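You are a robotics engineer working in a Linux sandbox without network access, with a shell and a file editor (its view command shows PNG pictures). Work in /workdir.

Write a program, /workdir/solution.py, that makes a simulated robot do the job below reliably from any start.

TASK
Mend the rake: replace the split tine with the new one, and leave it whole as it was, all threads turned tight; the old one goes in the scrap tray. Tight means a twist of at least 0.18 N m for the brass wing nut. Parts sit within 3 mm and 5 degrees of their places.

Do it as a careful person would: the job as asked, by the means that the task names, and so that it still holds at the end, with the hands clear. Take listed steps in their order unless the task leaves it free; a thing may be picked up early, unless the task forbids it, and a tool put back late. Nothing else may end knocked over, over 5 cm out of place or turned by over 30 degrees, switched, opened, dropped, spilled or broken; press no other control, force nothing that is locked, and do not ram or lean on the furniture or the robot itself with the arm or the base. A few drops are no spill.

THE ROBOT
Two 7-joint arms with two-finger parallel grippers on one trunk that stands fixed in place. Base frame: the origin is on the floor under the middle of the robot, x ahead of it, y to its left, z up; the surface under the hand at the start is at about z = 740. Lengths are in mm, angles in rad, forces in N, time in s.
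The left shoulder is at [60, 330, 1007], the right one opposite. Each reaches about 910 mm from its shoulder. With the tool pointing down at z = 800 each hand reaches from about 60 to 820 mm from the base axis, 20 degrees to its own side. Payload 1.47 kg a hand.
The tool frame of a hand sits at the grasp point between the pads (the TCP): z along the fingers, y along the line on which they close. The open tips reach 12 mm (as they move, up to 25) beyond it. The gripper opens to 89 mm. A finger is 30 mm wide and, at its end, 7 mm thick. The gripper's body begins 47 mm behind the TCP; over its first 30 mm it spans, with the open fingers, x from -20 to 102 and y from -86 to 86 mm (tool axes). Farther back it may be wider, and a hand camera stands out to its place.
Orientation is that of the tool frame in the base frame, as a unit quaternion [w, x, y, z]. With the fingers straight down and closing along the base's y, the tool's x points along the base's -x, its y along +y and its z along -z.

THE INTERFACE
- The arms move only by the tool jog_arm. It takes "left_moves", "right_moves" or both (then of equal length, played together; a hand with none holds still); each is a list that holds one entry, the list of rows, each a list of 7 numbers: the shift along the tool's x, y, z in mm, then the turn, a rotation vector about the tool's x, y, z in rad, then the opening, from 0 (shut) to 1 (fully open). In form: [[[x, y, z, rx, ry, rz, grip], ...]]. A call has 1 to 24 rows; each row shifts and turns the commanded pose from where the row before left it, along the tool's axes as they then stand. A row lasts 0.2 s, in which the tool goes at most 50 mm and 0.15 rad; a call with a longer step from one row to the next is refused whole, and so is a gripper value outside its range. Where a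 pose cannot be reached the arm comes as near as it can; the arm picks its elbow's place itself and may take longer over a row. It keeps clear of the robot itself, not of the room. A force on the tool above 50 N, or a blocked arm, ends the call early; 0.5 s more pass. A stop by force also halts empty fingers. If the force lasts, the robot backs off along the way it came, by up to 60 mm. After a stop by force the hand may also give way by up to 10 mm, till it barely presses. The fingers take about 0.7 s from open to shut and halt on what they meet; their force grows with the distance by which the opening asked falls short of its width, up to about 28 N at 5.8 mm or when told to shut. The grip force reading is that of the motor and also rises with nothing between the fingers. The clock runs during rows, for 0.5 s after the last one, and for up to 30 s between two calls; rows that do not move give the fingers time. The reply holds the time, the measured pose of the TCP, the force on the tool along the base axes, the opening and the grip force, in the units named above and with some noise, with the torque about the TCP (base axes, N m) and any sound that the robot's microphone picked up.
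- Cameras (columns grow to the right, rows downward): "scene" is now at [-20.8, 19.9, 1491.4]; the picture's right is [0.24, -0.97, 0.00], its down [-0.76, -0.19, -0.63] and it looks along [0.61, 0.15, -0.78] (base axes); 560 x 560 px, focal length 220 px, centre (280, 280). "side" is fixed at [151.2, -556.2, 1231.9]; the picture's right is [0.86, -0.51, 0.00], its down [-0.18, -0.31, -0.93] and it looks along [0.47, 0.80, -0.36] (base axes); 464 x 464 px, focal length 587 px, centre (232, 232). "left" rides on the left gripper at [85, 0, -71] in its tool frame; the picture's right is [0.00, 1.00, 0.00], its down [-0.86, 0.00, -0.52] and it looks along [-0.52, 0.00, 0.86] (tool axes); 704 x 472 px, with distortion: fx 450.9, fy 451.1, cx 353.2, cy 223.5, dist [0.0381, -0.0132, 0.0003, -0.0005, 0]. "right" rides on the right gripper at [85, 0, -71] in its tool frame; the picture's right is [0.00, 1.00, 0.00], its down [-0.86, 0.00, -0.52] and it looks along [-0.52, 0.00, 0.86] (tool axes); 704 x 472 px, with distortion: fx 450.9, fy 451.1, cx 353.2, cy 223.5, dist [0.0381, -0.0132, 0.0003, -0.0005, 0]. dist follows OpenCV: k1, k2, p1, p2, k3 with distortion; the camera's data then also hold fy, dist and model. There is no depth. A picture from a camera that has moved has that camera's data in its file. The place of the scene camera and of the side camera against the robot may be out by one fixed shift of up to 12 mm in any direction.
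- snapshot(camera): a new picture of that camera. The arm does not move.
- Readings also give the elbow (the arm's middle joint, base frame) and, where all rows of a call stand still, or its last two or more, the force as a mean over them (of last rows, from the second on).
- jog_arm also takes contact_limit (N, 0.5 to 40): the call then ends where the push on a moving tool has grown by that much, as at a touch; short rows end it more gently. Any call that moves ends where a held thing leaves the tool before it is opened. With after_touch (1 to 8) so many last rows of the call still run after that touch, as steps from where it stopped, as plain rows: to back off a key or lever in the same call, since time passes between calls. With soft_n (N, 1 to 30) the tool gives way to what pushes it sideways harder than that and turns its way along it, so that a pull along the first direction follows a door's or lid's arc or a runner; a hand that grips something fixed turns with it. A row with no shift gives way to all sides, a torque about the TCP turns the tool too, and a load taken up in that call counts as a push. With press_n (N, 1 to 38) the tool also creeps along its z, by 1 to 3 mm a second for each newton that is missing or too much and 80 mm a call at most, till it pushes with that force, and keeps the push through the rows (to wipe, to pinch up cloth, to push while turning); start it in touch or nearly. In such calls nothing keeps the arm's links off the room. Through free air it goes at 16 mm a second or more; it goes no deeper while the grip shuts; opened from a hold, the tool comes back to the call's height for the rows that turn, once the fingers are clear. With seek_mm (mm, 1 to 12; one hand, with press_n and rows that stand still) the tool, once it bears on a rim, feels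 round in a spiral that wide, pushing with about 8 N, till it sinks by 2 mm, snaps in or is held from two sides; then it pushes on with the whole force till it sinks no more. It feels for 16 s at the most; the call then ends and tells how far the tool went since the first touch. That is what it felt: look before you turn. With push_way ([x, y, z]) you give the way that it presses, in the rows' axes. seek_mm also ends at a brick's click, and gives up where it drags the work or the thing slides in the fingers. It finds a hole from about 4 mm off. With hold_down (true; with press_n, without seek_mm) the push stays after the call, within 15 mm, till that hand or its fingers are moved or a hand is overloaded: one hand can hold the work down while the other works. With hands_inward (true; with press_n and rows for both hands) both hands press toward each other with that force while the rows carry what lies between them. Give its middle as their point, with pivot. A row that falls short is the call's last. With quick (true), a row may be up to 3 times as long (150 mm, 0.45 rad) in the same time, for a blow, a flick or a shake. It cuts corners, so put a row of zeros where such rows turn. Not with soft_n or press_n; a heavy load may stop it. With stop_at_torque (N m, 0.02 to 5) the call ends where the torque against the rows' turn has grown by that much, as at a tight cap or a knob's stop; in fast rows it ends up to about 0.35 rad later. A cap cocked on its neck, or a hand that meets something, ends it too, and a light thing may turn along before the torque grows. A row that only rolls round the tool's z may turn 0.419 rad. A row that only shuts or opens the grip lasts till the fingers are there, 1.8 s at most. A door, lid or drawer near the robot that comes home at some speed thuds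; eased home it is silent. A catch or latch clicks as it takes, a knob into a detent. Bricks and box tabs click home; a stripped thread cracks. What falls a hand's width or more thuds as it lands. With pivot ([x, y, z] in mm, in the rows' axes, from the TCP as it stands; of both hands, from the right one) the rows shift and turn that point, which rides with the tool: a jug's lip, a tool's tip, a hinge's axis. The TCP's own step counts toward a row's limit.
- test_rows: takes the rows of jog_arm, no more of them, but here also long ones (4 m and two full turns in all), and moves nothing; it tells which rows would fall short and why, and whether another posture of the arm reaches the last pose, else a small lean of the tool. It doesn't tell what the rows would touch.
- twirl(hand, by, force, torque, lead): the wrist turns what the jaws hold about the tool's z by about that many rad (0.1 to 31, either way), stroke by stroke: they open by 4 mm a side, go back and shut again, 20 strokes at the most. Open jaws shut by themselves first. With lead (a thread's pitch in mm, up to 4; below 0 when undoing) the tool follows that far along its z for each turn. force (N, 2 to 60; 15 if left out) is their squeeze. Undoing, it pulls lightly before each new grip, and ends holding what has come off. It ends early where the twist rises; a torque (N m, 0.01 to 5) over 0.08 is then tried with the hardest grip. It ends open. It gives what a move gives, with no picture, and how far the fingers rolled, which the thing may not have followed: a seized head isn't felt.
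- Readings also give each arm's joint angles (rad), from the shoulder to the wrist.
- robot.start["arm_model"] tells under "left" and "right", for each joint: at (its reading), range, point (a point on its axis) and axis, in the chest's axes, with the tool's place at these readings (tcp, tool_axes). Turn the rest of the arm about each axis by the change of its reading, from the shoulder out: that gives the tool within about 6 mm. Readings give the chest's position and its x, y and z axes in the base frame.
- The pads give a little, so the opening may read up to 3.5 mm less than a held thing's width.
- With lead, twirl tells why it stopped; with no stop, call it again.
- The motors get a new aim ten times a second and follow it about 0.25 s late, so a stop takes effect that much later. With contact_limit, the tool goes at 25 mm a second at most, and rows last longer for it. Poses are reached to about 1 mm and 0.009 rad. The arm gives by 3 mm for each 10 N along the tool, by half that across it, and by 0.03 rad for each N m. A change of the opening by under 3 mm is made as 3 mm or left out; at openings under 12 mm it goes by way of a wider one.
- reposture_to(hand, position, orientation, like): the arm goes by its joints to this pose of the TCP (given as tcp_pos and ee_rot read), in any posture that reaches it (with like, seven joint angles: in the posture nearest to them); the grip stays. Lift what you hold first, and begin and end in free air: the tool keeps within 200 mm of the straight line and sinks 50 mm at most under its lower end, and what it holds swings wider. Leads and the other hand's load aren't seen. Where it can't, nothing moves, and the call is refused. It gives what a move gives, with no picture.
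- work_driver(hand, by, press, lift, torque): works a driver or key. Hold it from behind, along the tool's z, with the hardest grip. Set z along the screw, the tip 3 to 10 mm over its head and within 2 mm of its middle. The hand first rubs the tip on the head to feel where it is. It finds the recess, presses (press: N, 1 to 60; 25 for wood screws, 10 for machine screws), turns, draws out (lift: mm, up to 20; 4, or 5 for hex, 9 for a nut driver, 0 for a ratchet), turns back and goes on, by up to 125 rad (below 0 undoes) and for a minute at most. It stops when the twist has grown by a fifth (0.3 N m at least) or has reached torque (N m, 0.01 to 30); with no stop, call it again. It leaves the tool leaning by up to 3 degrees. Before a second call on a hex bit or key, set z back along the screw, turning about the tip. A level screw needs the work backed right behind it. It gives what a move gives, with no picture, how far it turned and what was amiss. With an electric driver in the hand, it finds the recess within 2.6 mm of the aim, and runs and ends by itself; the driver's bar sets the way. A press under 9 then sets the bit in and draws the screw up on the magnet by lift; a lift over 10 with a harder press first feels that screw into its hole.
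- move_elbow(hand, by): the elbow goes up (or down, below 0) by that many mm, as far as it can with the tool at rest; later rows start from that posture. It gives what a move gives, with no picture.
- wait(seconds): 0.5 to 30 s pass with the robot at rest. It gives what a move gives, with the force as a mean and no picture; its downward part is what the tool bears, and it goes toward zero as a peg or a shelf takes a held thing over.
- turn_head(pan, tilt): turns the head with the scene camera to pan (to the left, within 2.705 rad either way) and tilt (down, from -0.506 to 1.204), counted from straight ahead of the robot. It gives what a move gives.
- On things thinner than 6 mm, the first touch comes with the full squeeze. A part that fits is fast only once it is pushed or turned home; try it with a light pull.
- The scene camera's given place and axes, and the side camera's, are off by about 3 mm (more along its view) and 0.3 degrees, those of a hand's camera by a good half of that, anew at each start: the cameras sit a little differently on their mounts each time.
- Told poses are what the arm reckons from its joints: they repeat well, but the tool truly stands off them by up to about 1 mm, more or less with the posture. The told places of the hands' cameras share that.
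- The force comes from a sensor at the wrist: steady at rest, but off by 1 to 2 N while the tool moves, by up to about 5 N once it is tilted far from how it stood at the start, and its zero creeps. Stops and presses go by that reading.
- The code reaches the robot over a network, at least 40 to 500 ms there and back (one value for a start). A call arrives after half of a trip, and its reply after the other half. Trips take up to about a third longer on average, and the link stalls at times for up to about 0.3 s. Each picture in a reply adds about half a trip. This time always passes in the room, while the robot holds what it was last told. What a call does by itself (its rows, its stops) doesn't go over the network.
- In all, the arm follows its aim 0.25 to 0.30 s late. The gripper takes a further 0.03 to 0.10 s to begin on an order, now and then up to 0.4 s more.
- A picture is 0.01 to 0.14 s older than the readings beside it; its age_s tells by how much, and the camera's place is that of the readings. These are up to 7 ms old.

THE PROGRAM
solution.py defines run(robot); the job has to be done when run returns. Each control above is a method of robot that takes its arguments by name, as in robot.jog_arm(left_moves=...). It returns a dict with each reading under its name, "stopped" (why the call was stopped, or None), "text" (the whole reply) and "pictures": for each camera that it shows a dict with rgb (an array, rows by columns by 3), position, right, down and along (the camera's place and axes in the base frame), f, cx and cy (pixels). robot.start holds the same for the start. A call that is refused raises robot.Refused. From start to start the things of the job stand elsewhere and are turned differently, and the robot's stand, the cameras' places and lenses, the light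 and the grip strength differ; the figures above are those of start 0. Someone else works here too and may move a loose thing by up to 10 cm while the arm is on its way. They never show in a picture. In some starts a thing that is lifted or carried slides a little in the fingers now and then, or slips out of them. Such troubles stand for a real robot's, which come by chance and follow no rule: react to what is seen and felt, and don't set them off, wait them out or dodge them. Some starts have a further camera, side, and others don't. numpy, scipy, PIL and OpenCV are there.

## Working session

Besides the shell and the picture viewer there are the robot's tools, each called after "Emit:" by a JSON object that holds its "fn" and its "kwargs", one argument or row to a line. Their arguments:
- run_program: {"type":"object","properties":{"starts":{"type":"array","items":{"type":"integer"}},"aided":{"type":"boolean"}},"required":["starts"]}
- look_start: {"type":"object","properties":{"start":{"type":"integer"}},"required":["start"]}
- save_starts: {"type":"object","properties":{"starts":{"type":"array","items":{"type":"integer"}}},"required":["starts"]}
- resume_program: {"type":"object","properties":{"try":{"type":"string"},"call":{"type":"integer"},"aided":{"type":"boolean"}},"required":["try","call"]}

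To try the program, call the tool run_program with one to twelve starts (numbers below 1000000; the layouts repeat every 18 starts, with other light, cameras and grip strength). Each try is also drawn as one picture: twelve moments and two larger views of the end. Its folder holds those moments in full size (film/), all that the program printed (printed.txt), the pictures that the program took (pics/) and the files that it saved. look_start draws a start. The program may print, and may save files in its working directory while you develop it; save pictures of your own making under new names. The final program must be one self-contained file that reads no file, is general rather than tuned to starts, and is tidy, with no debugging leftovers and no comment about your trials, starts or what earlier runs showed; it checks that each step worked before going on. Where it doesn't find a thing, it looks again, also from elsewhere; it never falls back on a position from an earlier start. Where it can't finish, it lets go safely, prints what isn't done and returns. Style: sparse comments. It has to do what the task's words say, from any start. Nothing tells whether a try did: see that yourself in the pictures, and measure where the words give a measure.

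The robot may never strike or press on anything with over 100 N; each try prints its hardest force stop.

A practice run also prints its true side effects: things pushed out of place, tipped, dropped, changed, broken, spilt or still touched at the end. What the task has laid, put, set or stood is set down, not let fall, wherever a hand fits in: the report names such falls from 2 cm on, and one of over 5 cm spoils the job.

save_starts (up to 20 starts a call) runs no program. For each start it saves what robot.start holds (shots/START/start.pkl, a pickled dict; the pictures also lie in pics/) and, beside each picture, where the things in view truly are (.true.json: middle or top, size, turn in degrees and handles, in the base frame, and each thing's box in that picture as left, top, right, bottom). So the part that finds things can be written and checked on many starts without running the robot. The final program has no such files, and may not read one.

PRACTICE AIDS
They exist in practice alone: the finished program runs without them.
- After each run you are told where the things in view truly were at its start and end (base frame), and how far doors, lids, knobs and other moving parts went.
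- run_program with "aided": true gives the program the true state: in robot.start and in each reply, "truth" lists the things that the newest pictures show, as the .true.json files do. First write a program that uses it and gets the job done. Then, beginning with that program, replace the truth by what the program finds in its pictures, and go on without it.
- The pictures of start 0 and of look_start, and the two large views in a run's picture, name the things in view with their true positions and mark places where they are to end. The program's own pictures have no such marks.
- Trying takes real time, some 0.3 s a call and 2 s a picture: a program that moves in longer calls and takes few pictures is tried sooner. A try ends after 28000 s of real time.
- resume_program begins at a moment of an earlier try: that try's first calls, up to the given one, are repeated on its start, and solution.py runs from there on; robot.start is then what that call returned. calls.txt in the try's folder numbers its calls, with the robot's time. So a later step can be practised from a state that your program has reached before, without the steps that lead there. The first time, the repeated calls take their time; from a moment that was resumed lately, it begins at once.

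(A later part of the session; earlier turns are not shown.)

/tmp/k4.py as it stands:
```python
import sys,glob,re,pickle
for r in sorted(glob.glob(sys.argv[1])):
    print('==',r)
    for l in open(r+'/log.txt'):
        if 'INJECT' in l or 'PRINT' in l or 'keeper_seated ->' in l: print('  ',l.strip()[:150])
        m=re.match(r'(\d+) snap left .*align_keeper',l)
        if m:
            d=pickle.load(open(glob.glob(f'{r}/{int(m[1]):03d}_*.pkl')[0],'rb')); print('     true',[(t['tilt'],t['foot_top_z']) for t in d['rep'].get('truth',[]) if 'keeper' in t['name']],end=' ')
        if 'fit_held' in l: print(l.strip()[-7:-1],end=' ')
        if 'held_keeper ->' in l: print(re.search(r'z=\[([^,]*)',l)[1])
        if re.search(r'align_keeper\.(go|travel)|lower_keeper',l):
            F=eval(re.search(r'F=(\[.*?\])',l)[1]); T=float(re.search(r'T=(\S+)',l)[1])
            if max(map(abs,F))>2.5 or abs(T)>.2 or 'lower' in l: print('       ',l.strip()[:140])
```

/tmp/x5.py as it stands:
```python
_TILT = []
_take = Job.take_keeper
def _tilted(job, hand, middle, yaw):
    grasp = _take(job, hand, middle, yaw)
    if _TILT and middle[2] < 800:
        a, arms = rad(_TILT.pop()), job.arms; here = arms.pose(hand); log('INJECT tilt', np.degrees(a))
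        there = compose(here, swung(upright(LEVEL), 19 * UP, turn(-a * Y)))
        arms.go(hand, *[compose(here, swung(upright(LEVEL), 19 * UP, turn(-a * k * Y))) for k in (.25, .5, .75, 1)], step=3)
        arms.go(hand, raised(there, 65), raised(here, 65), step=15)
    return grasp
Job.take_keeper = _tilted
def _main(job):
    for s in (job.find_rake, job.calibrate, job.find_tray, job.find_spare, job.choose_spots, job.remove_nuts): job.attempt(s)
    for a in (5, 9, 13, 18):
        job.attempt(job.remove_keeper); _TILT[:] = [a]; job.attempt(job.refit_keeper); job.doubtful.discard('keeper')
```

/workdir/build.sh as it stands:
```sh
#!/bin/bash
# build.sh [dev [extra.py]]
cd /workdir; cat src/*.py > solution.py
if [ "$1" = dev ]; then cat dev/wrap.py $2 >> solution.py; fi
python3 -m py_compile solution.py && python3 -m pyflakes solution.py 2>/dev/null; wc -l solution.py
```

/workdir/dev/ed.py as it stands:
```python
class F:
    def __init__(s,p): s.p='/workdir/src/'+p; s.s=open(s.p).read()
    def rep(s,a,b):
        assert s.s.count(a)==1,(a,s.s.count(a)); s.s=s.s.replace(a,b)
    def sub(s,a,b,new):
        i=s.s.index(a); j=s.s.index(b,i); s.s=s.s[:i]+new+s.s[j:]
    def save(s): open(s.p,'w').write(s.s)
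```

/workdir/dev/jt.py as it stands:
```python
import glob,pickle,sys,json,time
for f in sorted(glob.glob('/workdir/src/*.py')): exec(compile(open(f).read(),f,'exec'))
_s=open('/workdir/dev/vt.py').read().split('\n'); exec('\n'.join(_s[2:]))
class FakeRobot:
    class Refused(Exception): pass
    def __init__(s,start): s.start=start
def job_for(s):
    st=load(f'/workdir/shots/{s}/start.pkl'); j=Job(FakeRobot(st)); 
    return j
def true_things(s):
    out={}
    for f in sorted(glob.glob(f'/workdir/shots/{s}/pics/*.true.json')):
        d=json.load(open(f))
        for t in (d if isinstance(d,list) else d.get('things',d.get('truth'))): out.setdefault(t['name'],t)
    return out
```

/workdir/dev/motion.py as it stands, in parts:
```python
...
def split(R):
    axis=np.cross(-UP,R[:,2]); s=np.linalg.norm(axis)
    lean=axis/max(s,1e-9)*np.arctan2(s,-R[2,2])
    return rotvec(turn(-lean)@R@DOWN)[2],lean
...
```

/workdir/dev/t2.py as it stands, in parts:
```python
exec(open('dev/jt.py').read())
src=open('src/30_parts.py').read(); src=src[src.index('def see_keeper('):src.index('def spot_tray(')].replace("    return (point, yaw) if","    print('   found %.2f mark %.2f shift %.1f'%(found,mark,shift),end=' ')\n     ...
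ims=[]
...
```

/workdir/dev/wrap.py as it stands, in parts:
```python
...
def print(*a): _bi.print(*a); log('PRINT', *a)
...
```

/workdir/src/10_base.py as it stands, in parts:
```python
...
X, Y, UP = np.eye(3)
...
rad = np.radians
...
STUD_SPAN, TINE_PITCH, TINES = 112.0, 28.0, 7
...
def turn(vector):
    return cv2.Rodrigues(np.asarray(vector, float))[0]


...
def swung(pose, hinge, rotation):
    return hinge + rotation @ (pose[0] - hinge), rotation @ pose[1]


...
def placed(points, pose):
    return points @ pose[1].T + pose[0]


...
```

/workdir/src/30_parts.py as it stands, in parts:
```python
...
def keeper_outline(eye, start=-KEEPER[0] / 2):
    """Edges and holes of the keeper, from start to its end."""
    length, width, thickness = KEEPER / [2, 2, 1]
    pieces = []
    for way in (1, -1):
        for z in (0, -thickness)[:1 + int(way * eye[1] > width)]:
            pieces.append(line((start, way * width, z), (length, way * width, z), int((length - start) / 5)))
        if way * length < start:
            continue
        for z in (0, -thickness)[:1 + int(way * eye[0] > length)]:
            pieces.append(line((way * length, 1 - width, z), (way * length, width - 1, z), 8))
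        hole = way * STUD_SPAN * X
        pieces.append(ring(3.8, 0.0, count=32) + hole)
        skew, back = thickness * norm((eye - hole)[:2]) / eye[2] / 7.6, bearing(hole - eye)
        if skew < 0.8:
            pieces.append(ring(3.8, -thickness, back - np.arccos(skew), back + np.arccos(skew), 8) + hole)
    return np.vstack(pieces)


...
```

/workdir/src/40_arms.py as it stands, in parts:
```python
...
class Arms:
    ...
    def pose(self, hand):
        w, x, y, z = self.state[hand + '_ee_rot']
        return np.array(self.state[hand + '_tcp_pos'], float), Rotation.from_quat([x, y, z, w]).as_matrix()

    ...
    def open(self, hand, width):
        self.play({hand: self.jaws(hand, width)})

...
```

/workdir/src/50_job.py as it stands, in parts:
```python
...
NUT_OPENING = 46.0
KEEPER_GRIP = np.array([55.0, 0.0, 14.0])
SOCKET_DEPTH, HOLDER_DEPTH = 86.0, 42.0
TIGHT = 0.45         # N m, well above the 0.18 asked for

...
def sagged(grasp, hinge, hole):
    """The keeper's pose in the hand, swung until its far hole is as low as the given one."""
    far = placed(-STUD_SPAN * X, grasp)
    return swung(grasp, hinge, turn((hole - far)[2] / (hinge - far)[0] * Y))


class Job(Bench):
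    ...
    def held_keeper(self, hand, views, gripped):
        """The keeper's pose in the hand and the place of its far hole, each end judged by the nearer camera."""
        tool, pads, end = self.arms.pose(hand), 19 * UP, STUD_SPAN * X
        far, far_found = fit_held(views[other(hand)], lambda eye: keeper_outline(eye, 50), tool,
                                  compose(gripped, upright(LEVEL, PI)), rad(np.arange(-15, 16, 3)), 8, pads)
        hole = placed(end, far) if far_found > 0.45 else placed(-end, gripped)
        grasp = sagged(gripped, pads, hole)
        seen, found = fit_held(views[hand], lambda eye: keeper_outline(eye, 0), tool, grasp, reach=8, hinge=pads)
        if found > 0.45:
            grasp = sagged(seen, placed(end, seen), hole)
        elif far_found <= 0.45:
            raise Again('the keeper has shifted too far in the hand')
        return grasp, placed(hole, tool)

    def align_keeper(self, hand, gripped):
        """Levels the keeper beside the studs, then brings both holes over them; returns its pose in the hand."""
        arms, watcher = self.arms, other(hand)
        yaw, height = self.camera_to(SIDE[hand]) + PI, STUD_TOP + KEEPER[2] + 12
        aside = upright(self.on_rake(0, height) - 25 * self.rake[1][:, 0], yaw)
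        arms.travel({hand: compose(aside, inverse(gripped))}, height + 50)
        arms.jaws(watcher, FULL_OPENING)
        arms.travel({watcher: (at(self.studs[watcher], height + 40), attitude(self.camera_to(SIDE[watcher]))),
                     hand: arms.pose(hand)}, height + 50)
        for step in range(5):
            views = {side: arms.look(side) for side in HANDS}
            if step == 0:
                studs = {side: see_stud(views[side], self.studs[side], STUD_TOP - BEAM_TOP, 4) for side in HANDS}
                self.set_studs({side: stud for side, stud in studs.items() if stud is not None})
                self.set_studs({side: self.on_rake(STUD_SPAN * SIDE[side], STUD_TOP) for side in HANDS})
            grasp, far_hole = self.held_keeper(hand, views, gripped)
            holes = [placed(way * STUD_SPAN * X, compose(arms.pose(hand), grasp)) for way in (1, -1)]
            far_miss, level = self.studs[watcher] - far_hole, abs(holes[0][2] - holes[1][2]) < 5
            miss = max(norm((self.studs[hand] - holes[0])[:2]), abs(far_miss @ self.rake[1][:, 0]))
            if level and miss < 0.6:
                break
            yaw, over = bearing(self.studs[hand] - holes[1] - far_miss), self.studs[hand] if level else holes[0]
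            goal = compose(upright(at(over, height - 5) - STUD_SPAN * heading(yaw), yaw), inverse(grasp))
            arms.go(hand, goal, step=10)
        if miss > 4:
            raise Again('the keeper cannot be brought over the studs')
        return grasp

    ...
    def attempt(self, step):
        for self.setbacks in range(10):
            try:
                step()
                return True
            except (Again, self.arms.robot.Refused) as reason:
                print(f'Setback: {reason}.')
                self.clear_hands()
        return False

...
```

```bash
cd /workdir && cat > /tmp/e2.py <<'E'
exec(open('/workdir/dev/ed.py').read())
f=F('30_parts.py')
f.rep("        if skew < 0.8:","        if 0 < skew < 0.8:")
f.save()
f=F('50_job.py')
f.rep('''KEEPER_GRIP = np.array([55.0, 0.0, 14.0])
''','''KEEPER_GRIP = np.array([55.0, 0.0, 14.0])
PADS = 19 * UP       # where they meet the keeper, in the tool's frame
''')
f.rep('''        tool, pads, end = self.arms.pose(hand), 19 * UP, STUD_SPAN * X
''','''        tool, end = self.arms.pose(hand), STUD_SPAN * X
''')
f.rep("rad(np.arange(-15, 16, 3)), 8, pads)","rad(np.arange(-18, 10, 3)), 8, PADS)")
f.rep("grasp = sagged(gripped, pads, hole)","grasp = sagged(gripped, PADS, hole)")
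f.rep("reach=8, hinge=pads)","reach=8, hinge=PADS)")
f.rep('''            grasp, far_hole = self.held_keeper(hand, views, gripped)
''','''            grasp, far_hole = self.held_keeper(hand, views, gripped)
            gripped = sagged(gripped, PADS, placed(-STUD_SPAN * X, grasp))
''')
f.rep('''            except (Again, self.arms.robot.Refused) as reason:
                print(f'Setback''','''            except (Again, self.arms.robot.Refused, ValueError, cv2.error) as reason:
                print(f'Setback''')
f.save()
E
python3 /tmp/e2.py; python3 - <<'E'
exec(open('/workdir/dev/jt.py').read())
g=np.array([-55,0,14.]),np.diag([1.0,-1,-1])
print('far hole z for tilt -0.2:',placed(-STUD_SPAN*X,swung(g,PADS,turn(-0.2*Y))), ' +0.2:',placed(-STUD_SPAN*X,swung(g,PADS,turn(0.2*Y))))
E
cat src/30_parts.py | sed -n 1,92p
```

```text
far hole z for tilt -0.2: [-162.68    0.    -19.08]  +0.2: [-164.66    0.     47.28]

# ---------------------------------------------------------------- the parts in a picture
# A pose is (position, rotation). A nut's origin is under its hub, the keeper's in the middle of its top face,
# a tine's on top of its head; z is up when they sit on the rake, x runs along the wings or the keeper.

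def hub_outline():
    return np.vstack([ring(HUB_RADIUS, HUB_HEIGHT, count=40), ring(3.17, HUB_HEIGHT, count=24)])


def wing_outline(eye):
    """The edges of both wings that are in view from the eye."""
    pieces = []
    for end in (1, -1):
        for face in (1.85, -1.85):
            corners = [(end * r, face, z) for r, z in WING[1 if face * eye[1] > 2 or end * eye[0] > 40 else 2:]]
            pieces += [line(a, b, 1 + int(norm(np.subtract(a, b)) / 2.5)) for a, b in zip(corners, corners[1:])]
    return np.vstack(pieces)


def flanks(eye, stations, count):
    """The two sides of a round body, given as (radius, height) pairs."""
    side = heading(bearing(eye) + PI / 2)
    return np.vstack([line(way * r0 * side + z0 * UP, way * r1 * side + z1 * UP, count)
                      for way in (1, -1) for (r0, z0), (r1, z1) in zip(stations, stations[1:])])


def nut_outline(eye):
    front = bearing(eye)
    return np.vstack([hub_outline(), wing_outline(eye), ring(HUB_RADIUS, 0.0, front - 1.3, front + 1.3, 14)])


def stud_outline(eye, length):
    back = bearing(eye) + PI
    return np.vstack([flanks(eye, [(3.0, -1.0), (3.0, 2 - length)], 10), ring(2.9, -0.7, back - 1.5, back + 1.5, 14)])


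def keeper_outline(eye, start=-KEEPER[0] / 2):
    """Edges and holes of the keeper, from start to its end."""
    length, width, thickness = KEEPER / [2, 2, 1]
    pieces = []
    for way in (1, -1):
        for z in (0, -thickness)[:1 + int(way * eye[1] > width)]:
            pieces.append(line((start, way * width, z), (length, way * width, z), int((length - start) / 5)))
        if way * length < start:
            continue
        for z in (0, -thickness)[:1 + int(way * eye[0] > length)]:
            pieces.append(line((way * length, 1 - width, z), (way * length, width - 1, z), 8))
        hole = way * STUD_SPAN * X
        pieces.append(ring(3.8, 0.0, count=32) + hole)
        skew, back = thickness * norm((eye - hole)[:2]) / eye[2] / 7.6, bearing(hole - eye)
        if 0 < skew < 0.8:
            pieces.append(ring(3.8, -thickness, back - np.arccos(skew), back + np.arccos(skew), 8) + hole)
    return np.vstack(pieces)


def head_outline(eye):
    back = bearing(eye) + PI
    return np.vstack([ring(HEAD_RADIUS, -0.6, back - 1.6, back + 1.6, 20),
                      ring(HEAD_RADIUS - 0.4, 0.0, back + 2.0, back + 2 * PI - 2.0, 8),
                      flanks(eye, [(HEAD_RADIUS, -1.0), (HEAD_RADIUS, 1 - HEAD_HEIGHT)], 4)])


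def tine_outline(eye):
    front = bearing(eye)
    return np.vstack([ring(HEAD_RADIUS - 0.2, 0.0, count=40),
                      ring(HEAD_RADIUS, -HEAD_HEIGHT, front - 1.5, front + 1.5, 12),
                      flanks(eye, [(5.0, -35.0), (5.0, -73.0), (1.8, -TINE_LENGTH)], 8),
                      ring(1.8, -TINE_LENGTH, front - 1.5, front + 1.5, 8)])


def tray_outline():
    x, y = TRAY / 2
    return np.vstack([line((12 - x, way * y, 0), (x - 12, way * y, 0), 24) for way in (1, -1)]
                     + [line((way * x, 12 - y, 0), (way * x, y - 12, 0), 18) for way in (1, -1)])


def fit_level(view, outline, point, yaw, spread, reaches):
    """Fits place and yaw of a level thing; returns them and the share of its outline found."""
    numbers, found = fit_edges(view, lambda n: placed(outline, upright(at(n, point[2]), n[2])),
                               [*point[:2], yaw], spread, reaches)
    return at(numbers, point[2]), numbers[2], found


def fit_round(view, outline, point, reach):
    """Finds a round thing within reach of a point; returns its place and the share of its outline found."""
    radius = norm(outline[..., :2], axis=-1).max()
    point = point + slide_to_edges(view, outline + point, reach)
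    numbers, found = fit_edges(view, lambda n: outline * [n[2], n[2], 1] + at(n, point[2]),
                               [*point[:2], 1], [2, 2, 0.15 / radius])
    return at(numbers, point[2]), found * (abs(numbers[2] - 1) * radius < 0.8)
```

```bash
cd /workdir && sed -i 's/rad(np.arange(-18, 10, 3)), 8, PADS)/rad(np.arange(-9, 22, 3)), 8, PADS)/' src/50_job.py && sed -i 's/for a in (5, 9, 13, 18)/for a in (13, 20, 28)/' /tmp/x5.py && ./build.sh dev /tmp/x5.py
```

```text
1939 solution.py
```

Emit:
{"fn": "run_program", "kwargs": {
  "starts": [442,443,446],
  "aided": true
}}

```text
start 442: the program ran to its end; ended at 409 s after 234 calls; force stops 0; side effects: none; picture: runs/031_start442/film.png
truly, at the start (base frame, mm): tine middle [620.0, 64.0, 812.0], turned -90.0 degrees; tine middle [620.0, 36.0, 812.0], turned -90.0 degrees; tine middle [620.0, 8.0, 812.0], turned -90.0 degrees; tine middle [620.0, -20.0, 812.0], turned -90.0 degrees; tine middle [620.0, -270.0, 798.0], turned -90.0 degrees; tine middle [620.0, -76.0, 812.0], turned -90.0 degrees; tine middle [620.0, -104.0, 812.0], turned -90.0 degrees; keeper strip middle [620.0, -20.0, 868.0], turned -90.0 degrees; brass wing nut middle [620.0, 92.0, 884.0], turned -90.0 degrees; brass wing nut middle [620.0, -132.0, 884.0], turned -90.0 degrees; split tine middle [620.0, -48.0, 812.0], turned -90.0 degrees; rake scrap top [645.0, 274.0, 744.0], turned -98.0 degrees
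truly, at the end (base frame, mm): tine middle [620.0, 64.0, 812.0], turned -90.0 degrees; tine middle [620.0, 36.0, 812.0], turned -90.0 degrees; tine middle [620.0, 8.0, 812.0], turned -90.0 degrees; tine middle [620.0, -20.0, 812.0], turned -90.0 degrees; tine middle [620.0, -270.0, 798.0], turned -90.0 degrees; tine middle [620.0, -76.0, 812.0], turned -90.0 degrees; tine middle [620.0, -104.0, 812.0], turned -90.0 degrees; keeper strip middle [620.0, -20.0, 868.0], turned -90.0 degrees; brass wing nut middle [470.0, 194.0, 750.0], turned 69.0 degrees; brass wing nut middle [471.0, -235.0, 750.0], turned 90.0 degrees; split tine middle [620.0, -48.0, 812.0], turned -90.0 degrees; rake scrap top [645.0, 274.0, 744.0], turned -98.0 degrees; olive rake middle [734.0, -19.0, 853.0], turned -90.0 degrees; scrap tray middle [645.0, 274.0, 752.0], turned -98.0 degrees; leaflet middle [1007.0, 199.0, 873.0], turned -94.0 degrees
Setback: a part slipped out of the right hand.
time 408.5 calls 234

start 443: the program ran to its end; ended at 350 s after 199 calls; force stops 0; side effects: none; picture: runs/031_start443/film.png
truly, at the start (base frame, mm): tine middle [570.0, 114.0, 812.0], turned -90.0 degrees; tine middle [570.0, 86.0, 812.0], turned -90.0 degrees; tine middle [570.0, 58.0, 812.0], turned -90.0 degrees; tine middle [570.0, 30.0, 812.0], turned -90.0 degrees; tine middle [570.0, -220.0, 798.0], turned -90.0 degrees; tine middle [570.0, -26.0, 812.0], turned -90.0 degrees; tine middle [570.0, -54.0, 812.0], turned -90.0 degrees; keeper strip middle [570.0, 30.0, 868.0], turned -90.0 degrees; brass wing nut middle [570.0, 142.0, 884.0], turned -90.0 degrees; brass wing nut middle [570.0, -82.0, 884.0], turned -90.0 degrees; split tine middle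 [570.0, 2.0, 812.0], turned -90.0 degrees; rake scrap top [696.0, 357.0, 744.0], turned -129.0 degrees; olive rake middle [684.0, 30.0, 853.0], turned -90.0 degrees
truly, at the end (base frame, mm): tine middle [570.0, 113.0, 812.0], turned -89.0 degrees; tine middle [570.0, 85.0, 812.0], turned -90.0 degrees; tine middle [571.0, 57.0, 812.0], turned -90.0 degrees; tine middle [571.0, 29.0, 812.0], turned -90.0 degrees; tine middle [570.0, -220.0, 798.0], turned -90.0 degrees; tine middle [570.0, -27.0, 812.0], turned -90.0 degrees; keeper strip middle [571.0, 28.0, 868.0], turned -90.0 degrees; brass wing nut middle [420.0, 244.0, 750.0], turned 69.0 degrees; brass wing nut middle [421.0, -185.0, 750.0], turned 88.0 degrees; split tine middle [571.0, 1.0, 812.0], turned -90.0 degrees; rake scrap top [696.0, 357.0, 744.0], turned -129.0 degrees; olive rake middle [685.0, 29.0, 853.0], turned -90.0 degrees; scrap tray middle [696.0, 357.0, 752.0], turned -129.0 degrees; leaflet middle [967.0, 295.0, 873.0], turned -86.0 degrees
time 349.4 calls 199

start 446: the program ran to its end; ended at 407 s after 200 calls; force stops 0; side effects: none; picture: runs/031_start446/film.png
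truly, at the start (base frame, mm): tine middle [620.0, 14.0, 812.0], turned -90.0 degrees; tine middle [620.0, -14.0, 812.0], turned -90.0 degrees; tine middle [620.0, -42.0, 812.0], turned -90.0 degrees; tine middle [620.0, -70.0, 812.0], turned -90.0 degrees; tine middle [620.0, -320.0, 798.0], turned -90.0 degrees; tine middle [620.0, -126.0, 812.0], turned -90.0 degrees; tine middle [620.0, -154.0, 812.0], turned -90.0 degrees; keeper strip middle [620.0, -70.0, 868.0], turned -90.0 degrees; brass wing nut middle [620.0, 42.0, 884.0], turned -90.0 degrees; brass wing nut middle [620.0, -182.0, 884.0], turned -90.0 degrees; split tine middle [620.0, -98.0, 812.0], turned -90.0 degrees; rake scrap top [712.0, 137.0, 744.0], turned -65.0 degrees
truly, at the end (base frame, mm): tine middle [620.0, 15.0, 812.0], turned -90.0 degrees; tine middle [620.0, -13.0, 812.0], turned -90.0 degrees; tine middle [620.0, -41.0, 812.0], turned -90.0 degrees; tine middle [620.0, -69.0, 812.0], turned -90.0 degrees; tine middle [620.0, -320.0, 798.0], turned -90.0 degrees; tine middle [620.0, -125.0, 812.0], turned -90.0 degrees; tine middle [620.0, -153.0, 812.0], turned -90.0 degrees; keeper strip middle [620.0, -69.0, 868.0], turned -90.0 degrees; brass wing nut middle [471.0, 146.0, 750.0], turned 69.0 degrees; brass wing nut middle [470.0, -284.0, 750.0], turned 91.0 degrees; split tine middle [620.0, -97.0, 812.0], turned -90.0 degrees; rake scrap top [712.0, 137.0, 744.0], turned -65.0 degrees; olive rake middle [734.0, -69.0, 853.0], turned -90.0 degrees; scrap tray middle [712.0, 137.0, 752.0], turned -65.0 degrees; leaflet middle [1015.0, 215.0, 873.0], turned -86.0 degrees
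time 405.6 calls 200
```

```bash
cd /workdir; python3 /tmp/k4.py 'runs/031_*' | cut -c1-150
```

```text
== runs/031_start442
   INJECT tilt 13.0
     true [(10, [869.0, 924.0])]  0.871  0.633 -0.172
     true [(0, [894.0, 906.0])]  0.978  0.612 -0.174
     true [(1, [892.0, 907.0])]  0.987  0.714 -0.174
     true [(1, [893.0, 907.0])]  0.910  0.684 -0.174
     true [(1, [893.0, 907.0])]  0.897  0.735 -0.168
        112 refit_keeper.lower_keeper.feel t=231.7 r p=[620.4, -77.9, 885.9] y=89.8 l=[ 9.6 -0. ] F=[0.1, -0.7, 2.7] T=0.0 w=22.0 j=[0.3, 0.5, 0.1]
   keeper_seated -> True
   INJECT tilt 20.0
     true [(16, [852.0, 932.0])]  0.891  0.673 -0.273
     true [(0, [893.0, 905.0])]  0.892  0.745 -0.272
     true [(1, [893.0, 907.0])]  0.885  0.776 -0.271
     true [(0, [893.0, 905.0])]  0.962  0.735 -0.272
     true [(0, [894.0, 908.0])]  0.949  0.694 -0.274
        158 refit_keeper.lower_keeper.feel t=298.3 r p=[621.2, -79.2, 886.0] y=90.2 l=[15.9  0.2] F=[1.5, -0.7, 0.9] T=0.04 w=22.0 j=[0.1, 0.5, 0.1]
   keeper_seated -> True
   INJECT tilt 28.0
   PRINT Setback: a part slipped out of the right hand.
   keeper_seated -> False
     true [(179, [896.0, 911.0])]  0.925  0.774 -0.013
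     true [(179, [891.0, 906.0])]  0.910  0.708 -0.016
     true [(179, [893.0, 908.0])]  0.987  0.679 -0.015
     true [(180, [894.0, 906.0])]  1.000  0.708 -0.014
     true [(179, [892.0, 906.0])]  1.000  0.783 -0.014
        229 refit_keeper.lower_keeper.feel t=403.4 r p=[619.5, -74.1, 888.5] y=90.2 l=[ 0.8 -0.2] F=[1.0, -0.4, 0.4] T=0.0 w=22.0 j=[0.6, 0.6, 0.2]
   keeper_seated -> True
== runs/031_start443
   INJECT tilt 13.0
     true [(17, [847.0, 931.0])]  0.990  0.439 -0.277
     true [(1, [892.0, 907.0])]  0.935  0.694 -0.287
     true [(0, [893.0, 906.0])]  0.974  0.663 -0.291
        105 refit_keeper.lower_keeper.feel t=219.8 l p=[570.1, 92.6, 885.9] y=270.6 l=[-16.9   0.1] F=[-0.3, 0.3, 0.8] T=0.02 w=21.9 j=[0.2, 0.3, 0.
   keeper_seated -> True
   INJECT tilt 20.0
     true [(16, [849.0, 930.0])]  0.990  0.694 -0.27
     true [(0, [894.0, 906.0])]  0.989  0.735 -0.271
     true [(0, [892.0, 906.0])]  0.923  0.663 -0.272
     true [(0, [893.0, 905.0])]  0.910  0.602 -0.272
     true [(0, [893.0, 906.0])]  1.000  0.622 -0.274
        151 refit_keeper.lower_keeper.feel t=282.6 l p=[570.3, 91.0, 885.6] y=270.7 l=[-15.9  -0.1] F=[0.1, 0.2, 0.6] T=0.0 w=21.9 j=[-0.1, 0.4, 0.1
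   keeper_seated -> True
   INJECT tilt 28.0
     true [(16, [847.0, 927.0])]  0.970  0.633 -0.273
     true [(0, [892.0, 904.0])]  0.978  0.653 -0.273
     true [(1, [892.0, 905.0])]  0.974  0.643 -0.281
     true [(1, [891.0, 907.0])]  0.923  0.704 -0.281
        194 refit_keeper.lower_keeper.feel t=344.4 l p=[570.2, 88.9, 889.0] y=270.0 l=[-16.5  -0.1] F=[0.0, 0.5, 0.7] T=0.01 w=21.9 j=[-0.5, 0.6, -0
   keeper_seated -> True
== runs/031_start446
   INJECT tilt 13.0
     true [(10, [868.0, 926.0])]  0.881  0.765 -0.187
     true [(0, [894.0, 906.0])]  0.871  0.714 -0.182
     true [(1, [893.0, 907.0])]  0.923  0.735 -0.178
     true [(0, [894.0, 906.0])]  0.885  0.776 -0.179
        108 refit_keeper.lower_keeper.feel t=250.1 r p=[619.5, -128.1, 886.4] y=89.9 l=[10.4  0.2] F=[0.5, 0.6, -0.2] T=0.02 w=22.1 j=[0.2, 0.5, 0.1
   keeper_seated -> True
   INJECT tilt 20.0
     true [(16, [850.0, 931.0])]  0.891  0.633 -0.265
     true [(0, [892.0, 906.0])]  0.882  0.735 -0.268
     true [(0, [893.0, 905.0])]  0.859  0.745 -0.265
     true [(0, [894.0, 906.0])]  0.897  0.724 -0.268
     true [(0, [893.0, 905.0])]  0.949  0.735 -0.268
        155 refit_keeper.lower_keeper.feel t=327.9 r p=[620.4, -129.0, 885.4] y=90.2 l=[15.5 -0. ] F=[0.1, 0.4, 0.1] T=0.01 w=22.1 j=[-0.0, 0.5, 0.1
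   keeper_seated -> True
   INJECT tilt 28.0
     true [(17, [847.0, 933.0])]  0.861  0.592 -0.282
     true [(1, [890.0, 906.0])]  0.806  0.684 -0.279
     true [(0, [893.0, 906.0])]  0.962  0.735 -0.283
        195 refit_keeper.lower_keeper.feel t=399.8 r p=[620.3, -129.5, 885.0] y=89.9 l=[16.8  0.1] F=[0.0, 0.3, 0.2] T=0.0 w=22.1 j=[-0.3, 0.6, -0.1
   keeper_seated -> True
```

```bash
cd /workdir && ./build.sh && wc -l solution.py && awk 'length>120' solution.py | head; python3 -m pyflakes solution.py; md5sum solution.py; ls bak; ls runs | tail -5
```

```text
1831 solution.py
1831 solution.py
80f6d8b12a391d921a180e8ea87e01fe  solution.py
src_012
src_018
src_023
030_start445
030_start448
031_start442
031_start443
031_start446
python3.13: No module named pyflakes
```

```bash
cd /workdir && cp -r src bak/src_032 && cp solution.py bak/solution_032.py && python3 -c "
import ast,sys
src=open('solution.py').read()
t=ast.parse(src)
import builtins
defined=set(dir(builtins))
for n in ast.walk(t):
    if isinstance(n,(ast.FunctionDef,ast.ClassDef)): defined.add(n.name)
    elif isinstance(n,ast.Name) and isinstance(n.ctx,ast.Store): defined.add(n.id)
    elif isinstance(n,ast.arg): defined.add(n.arg)
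    elif isinstance(n,ast.alias): defined.add((n.asname or n.name).split('.')[0])
    elif isinstance(n,ast.ExceptHandler) and n.name: defined.add(n.name)
used={n.id for n in ast.walk(t) if isinstance(n,ast.Name) and isinstance(n.ctx,ast.Load)}
attrs={n.attr for n in ast.walk(t) if isinstance(n,ast.Attribute)}
print('undefined',used-defined)
print('unused defs',[n.name for n in ast.walk(t) if isinstance(n,(ast.FunctionDef,ast.ClassDef)) and n.name not in used|attrs and not n.name.startswith('__')])
tops=[x.id for n in t.body if isinstance(n,ast.Assign) for tg in n.targets for x in ast.walk(tg) if isinstance(x,ast.Name)]
print('unused consts',[x for x in tops if x not in used])
"; grep -n "open(\|pickle\|imwrite\|truth" solution.py | head
```

```text
undefined set()
unused defs ['run']
unused consts []
832:    def open(self, hand, width):
839:            self.open(hand, self.width(hand) + 15)
986:        arms.open(hand, opening)
1377:                arms.open(hand, NUT_OPENING)
1387:        self.arms.open(hand, NUT_OPENING)
1445:        arms.open(hand, NUT_OPENING)
1474:        arms.open(hand, NUT_OPENING)
1619:        arms.open(hand, 36)
1675:                arms.open(hand, 32)
1720:        arms.open(hand, 26)
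```

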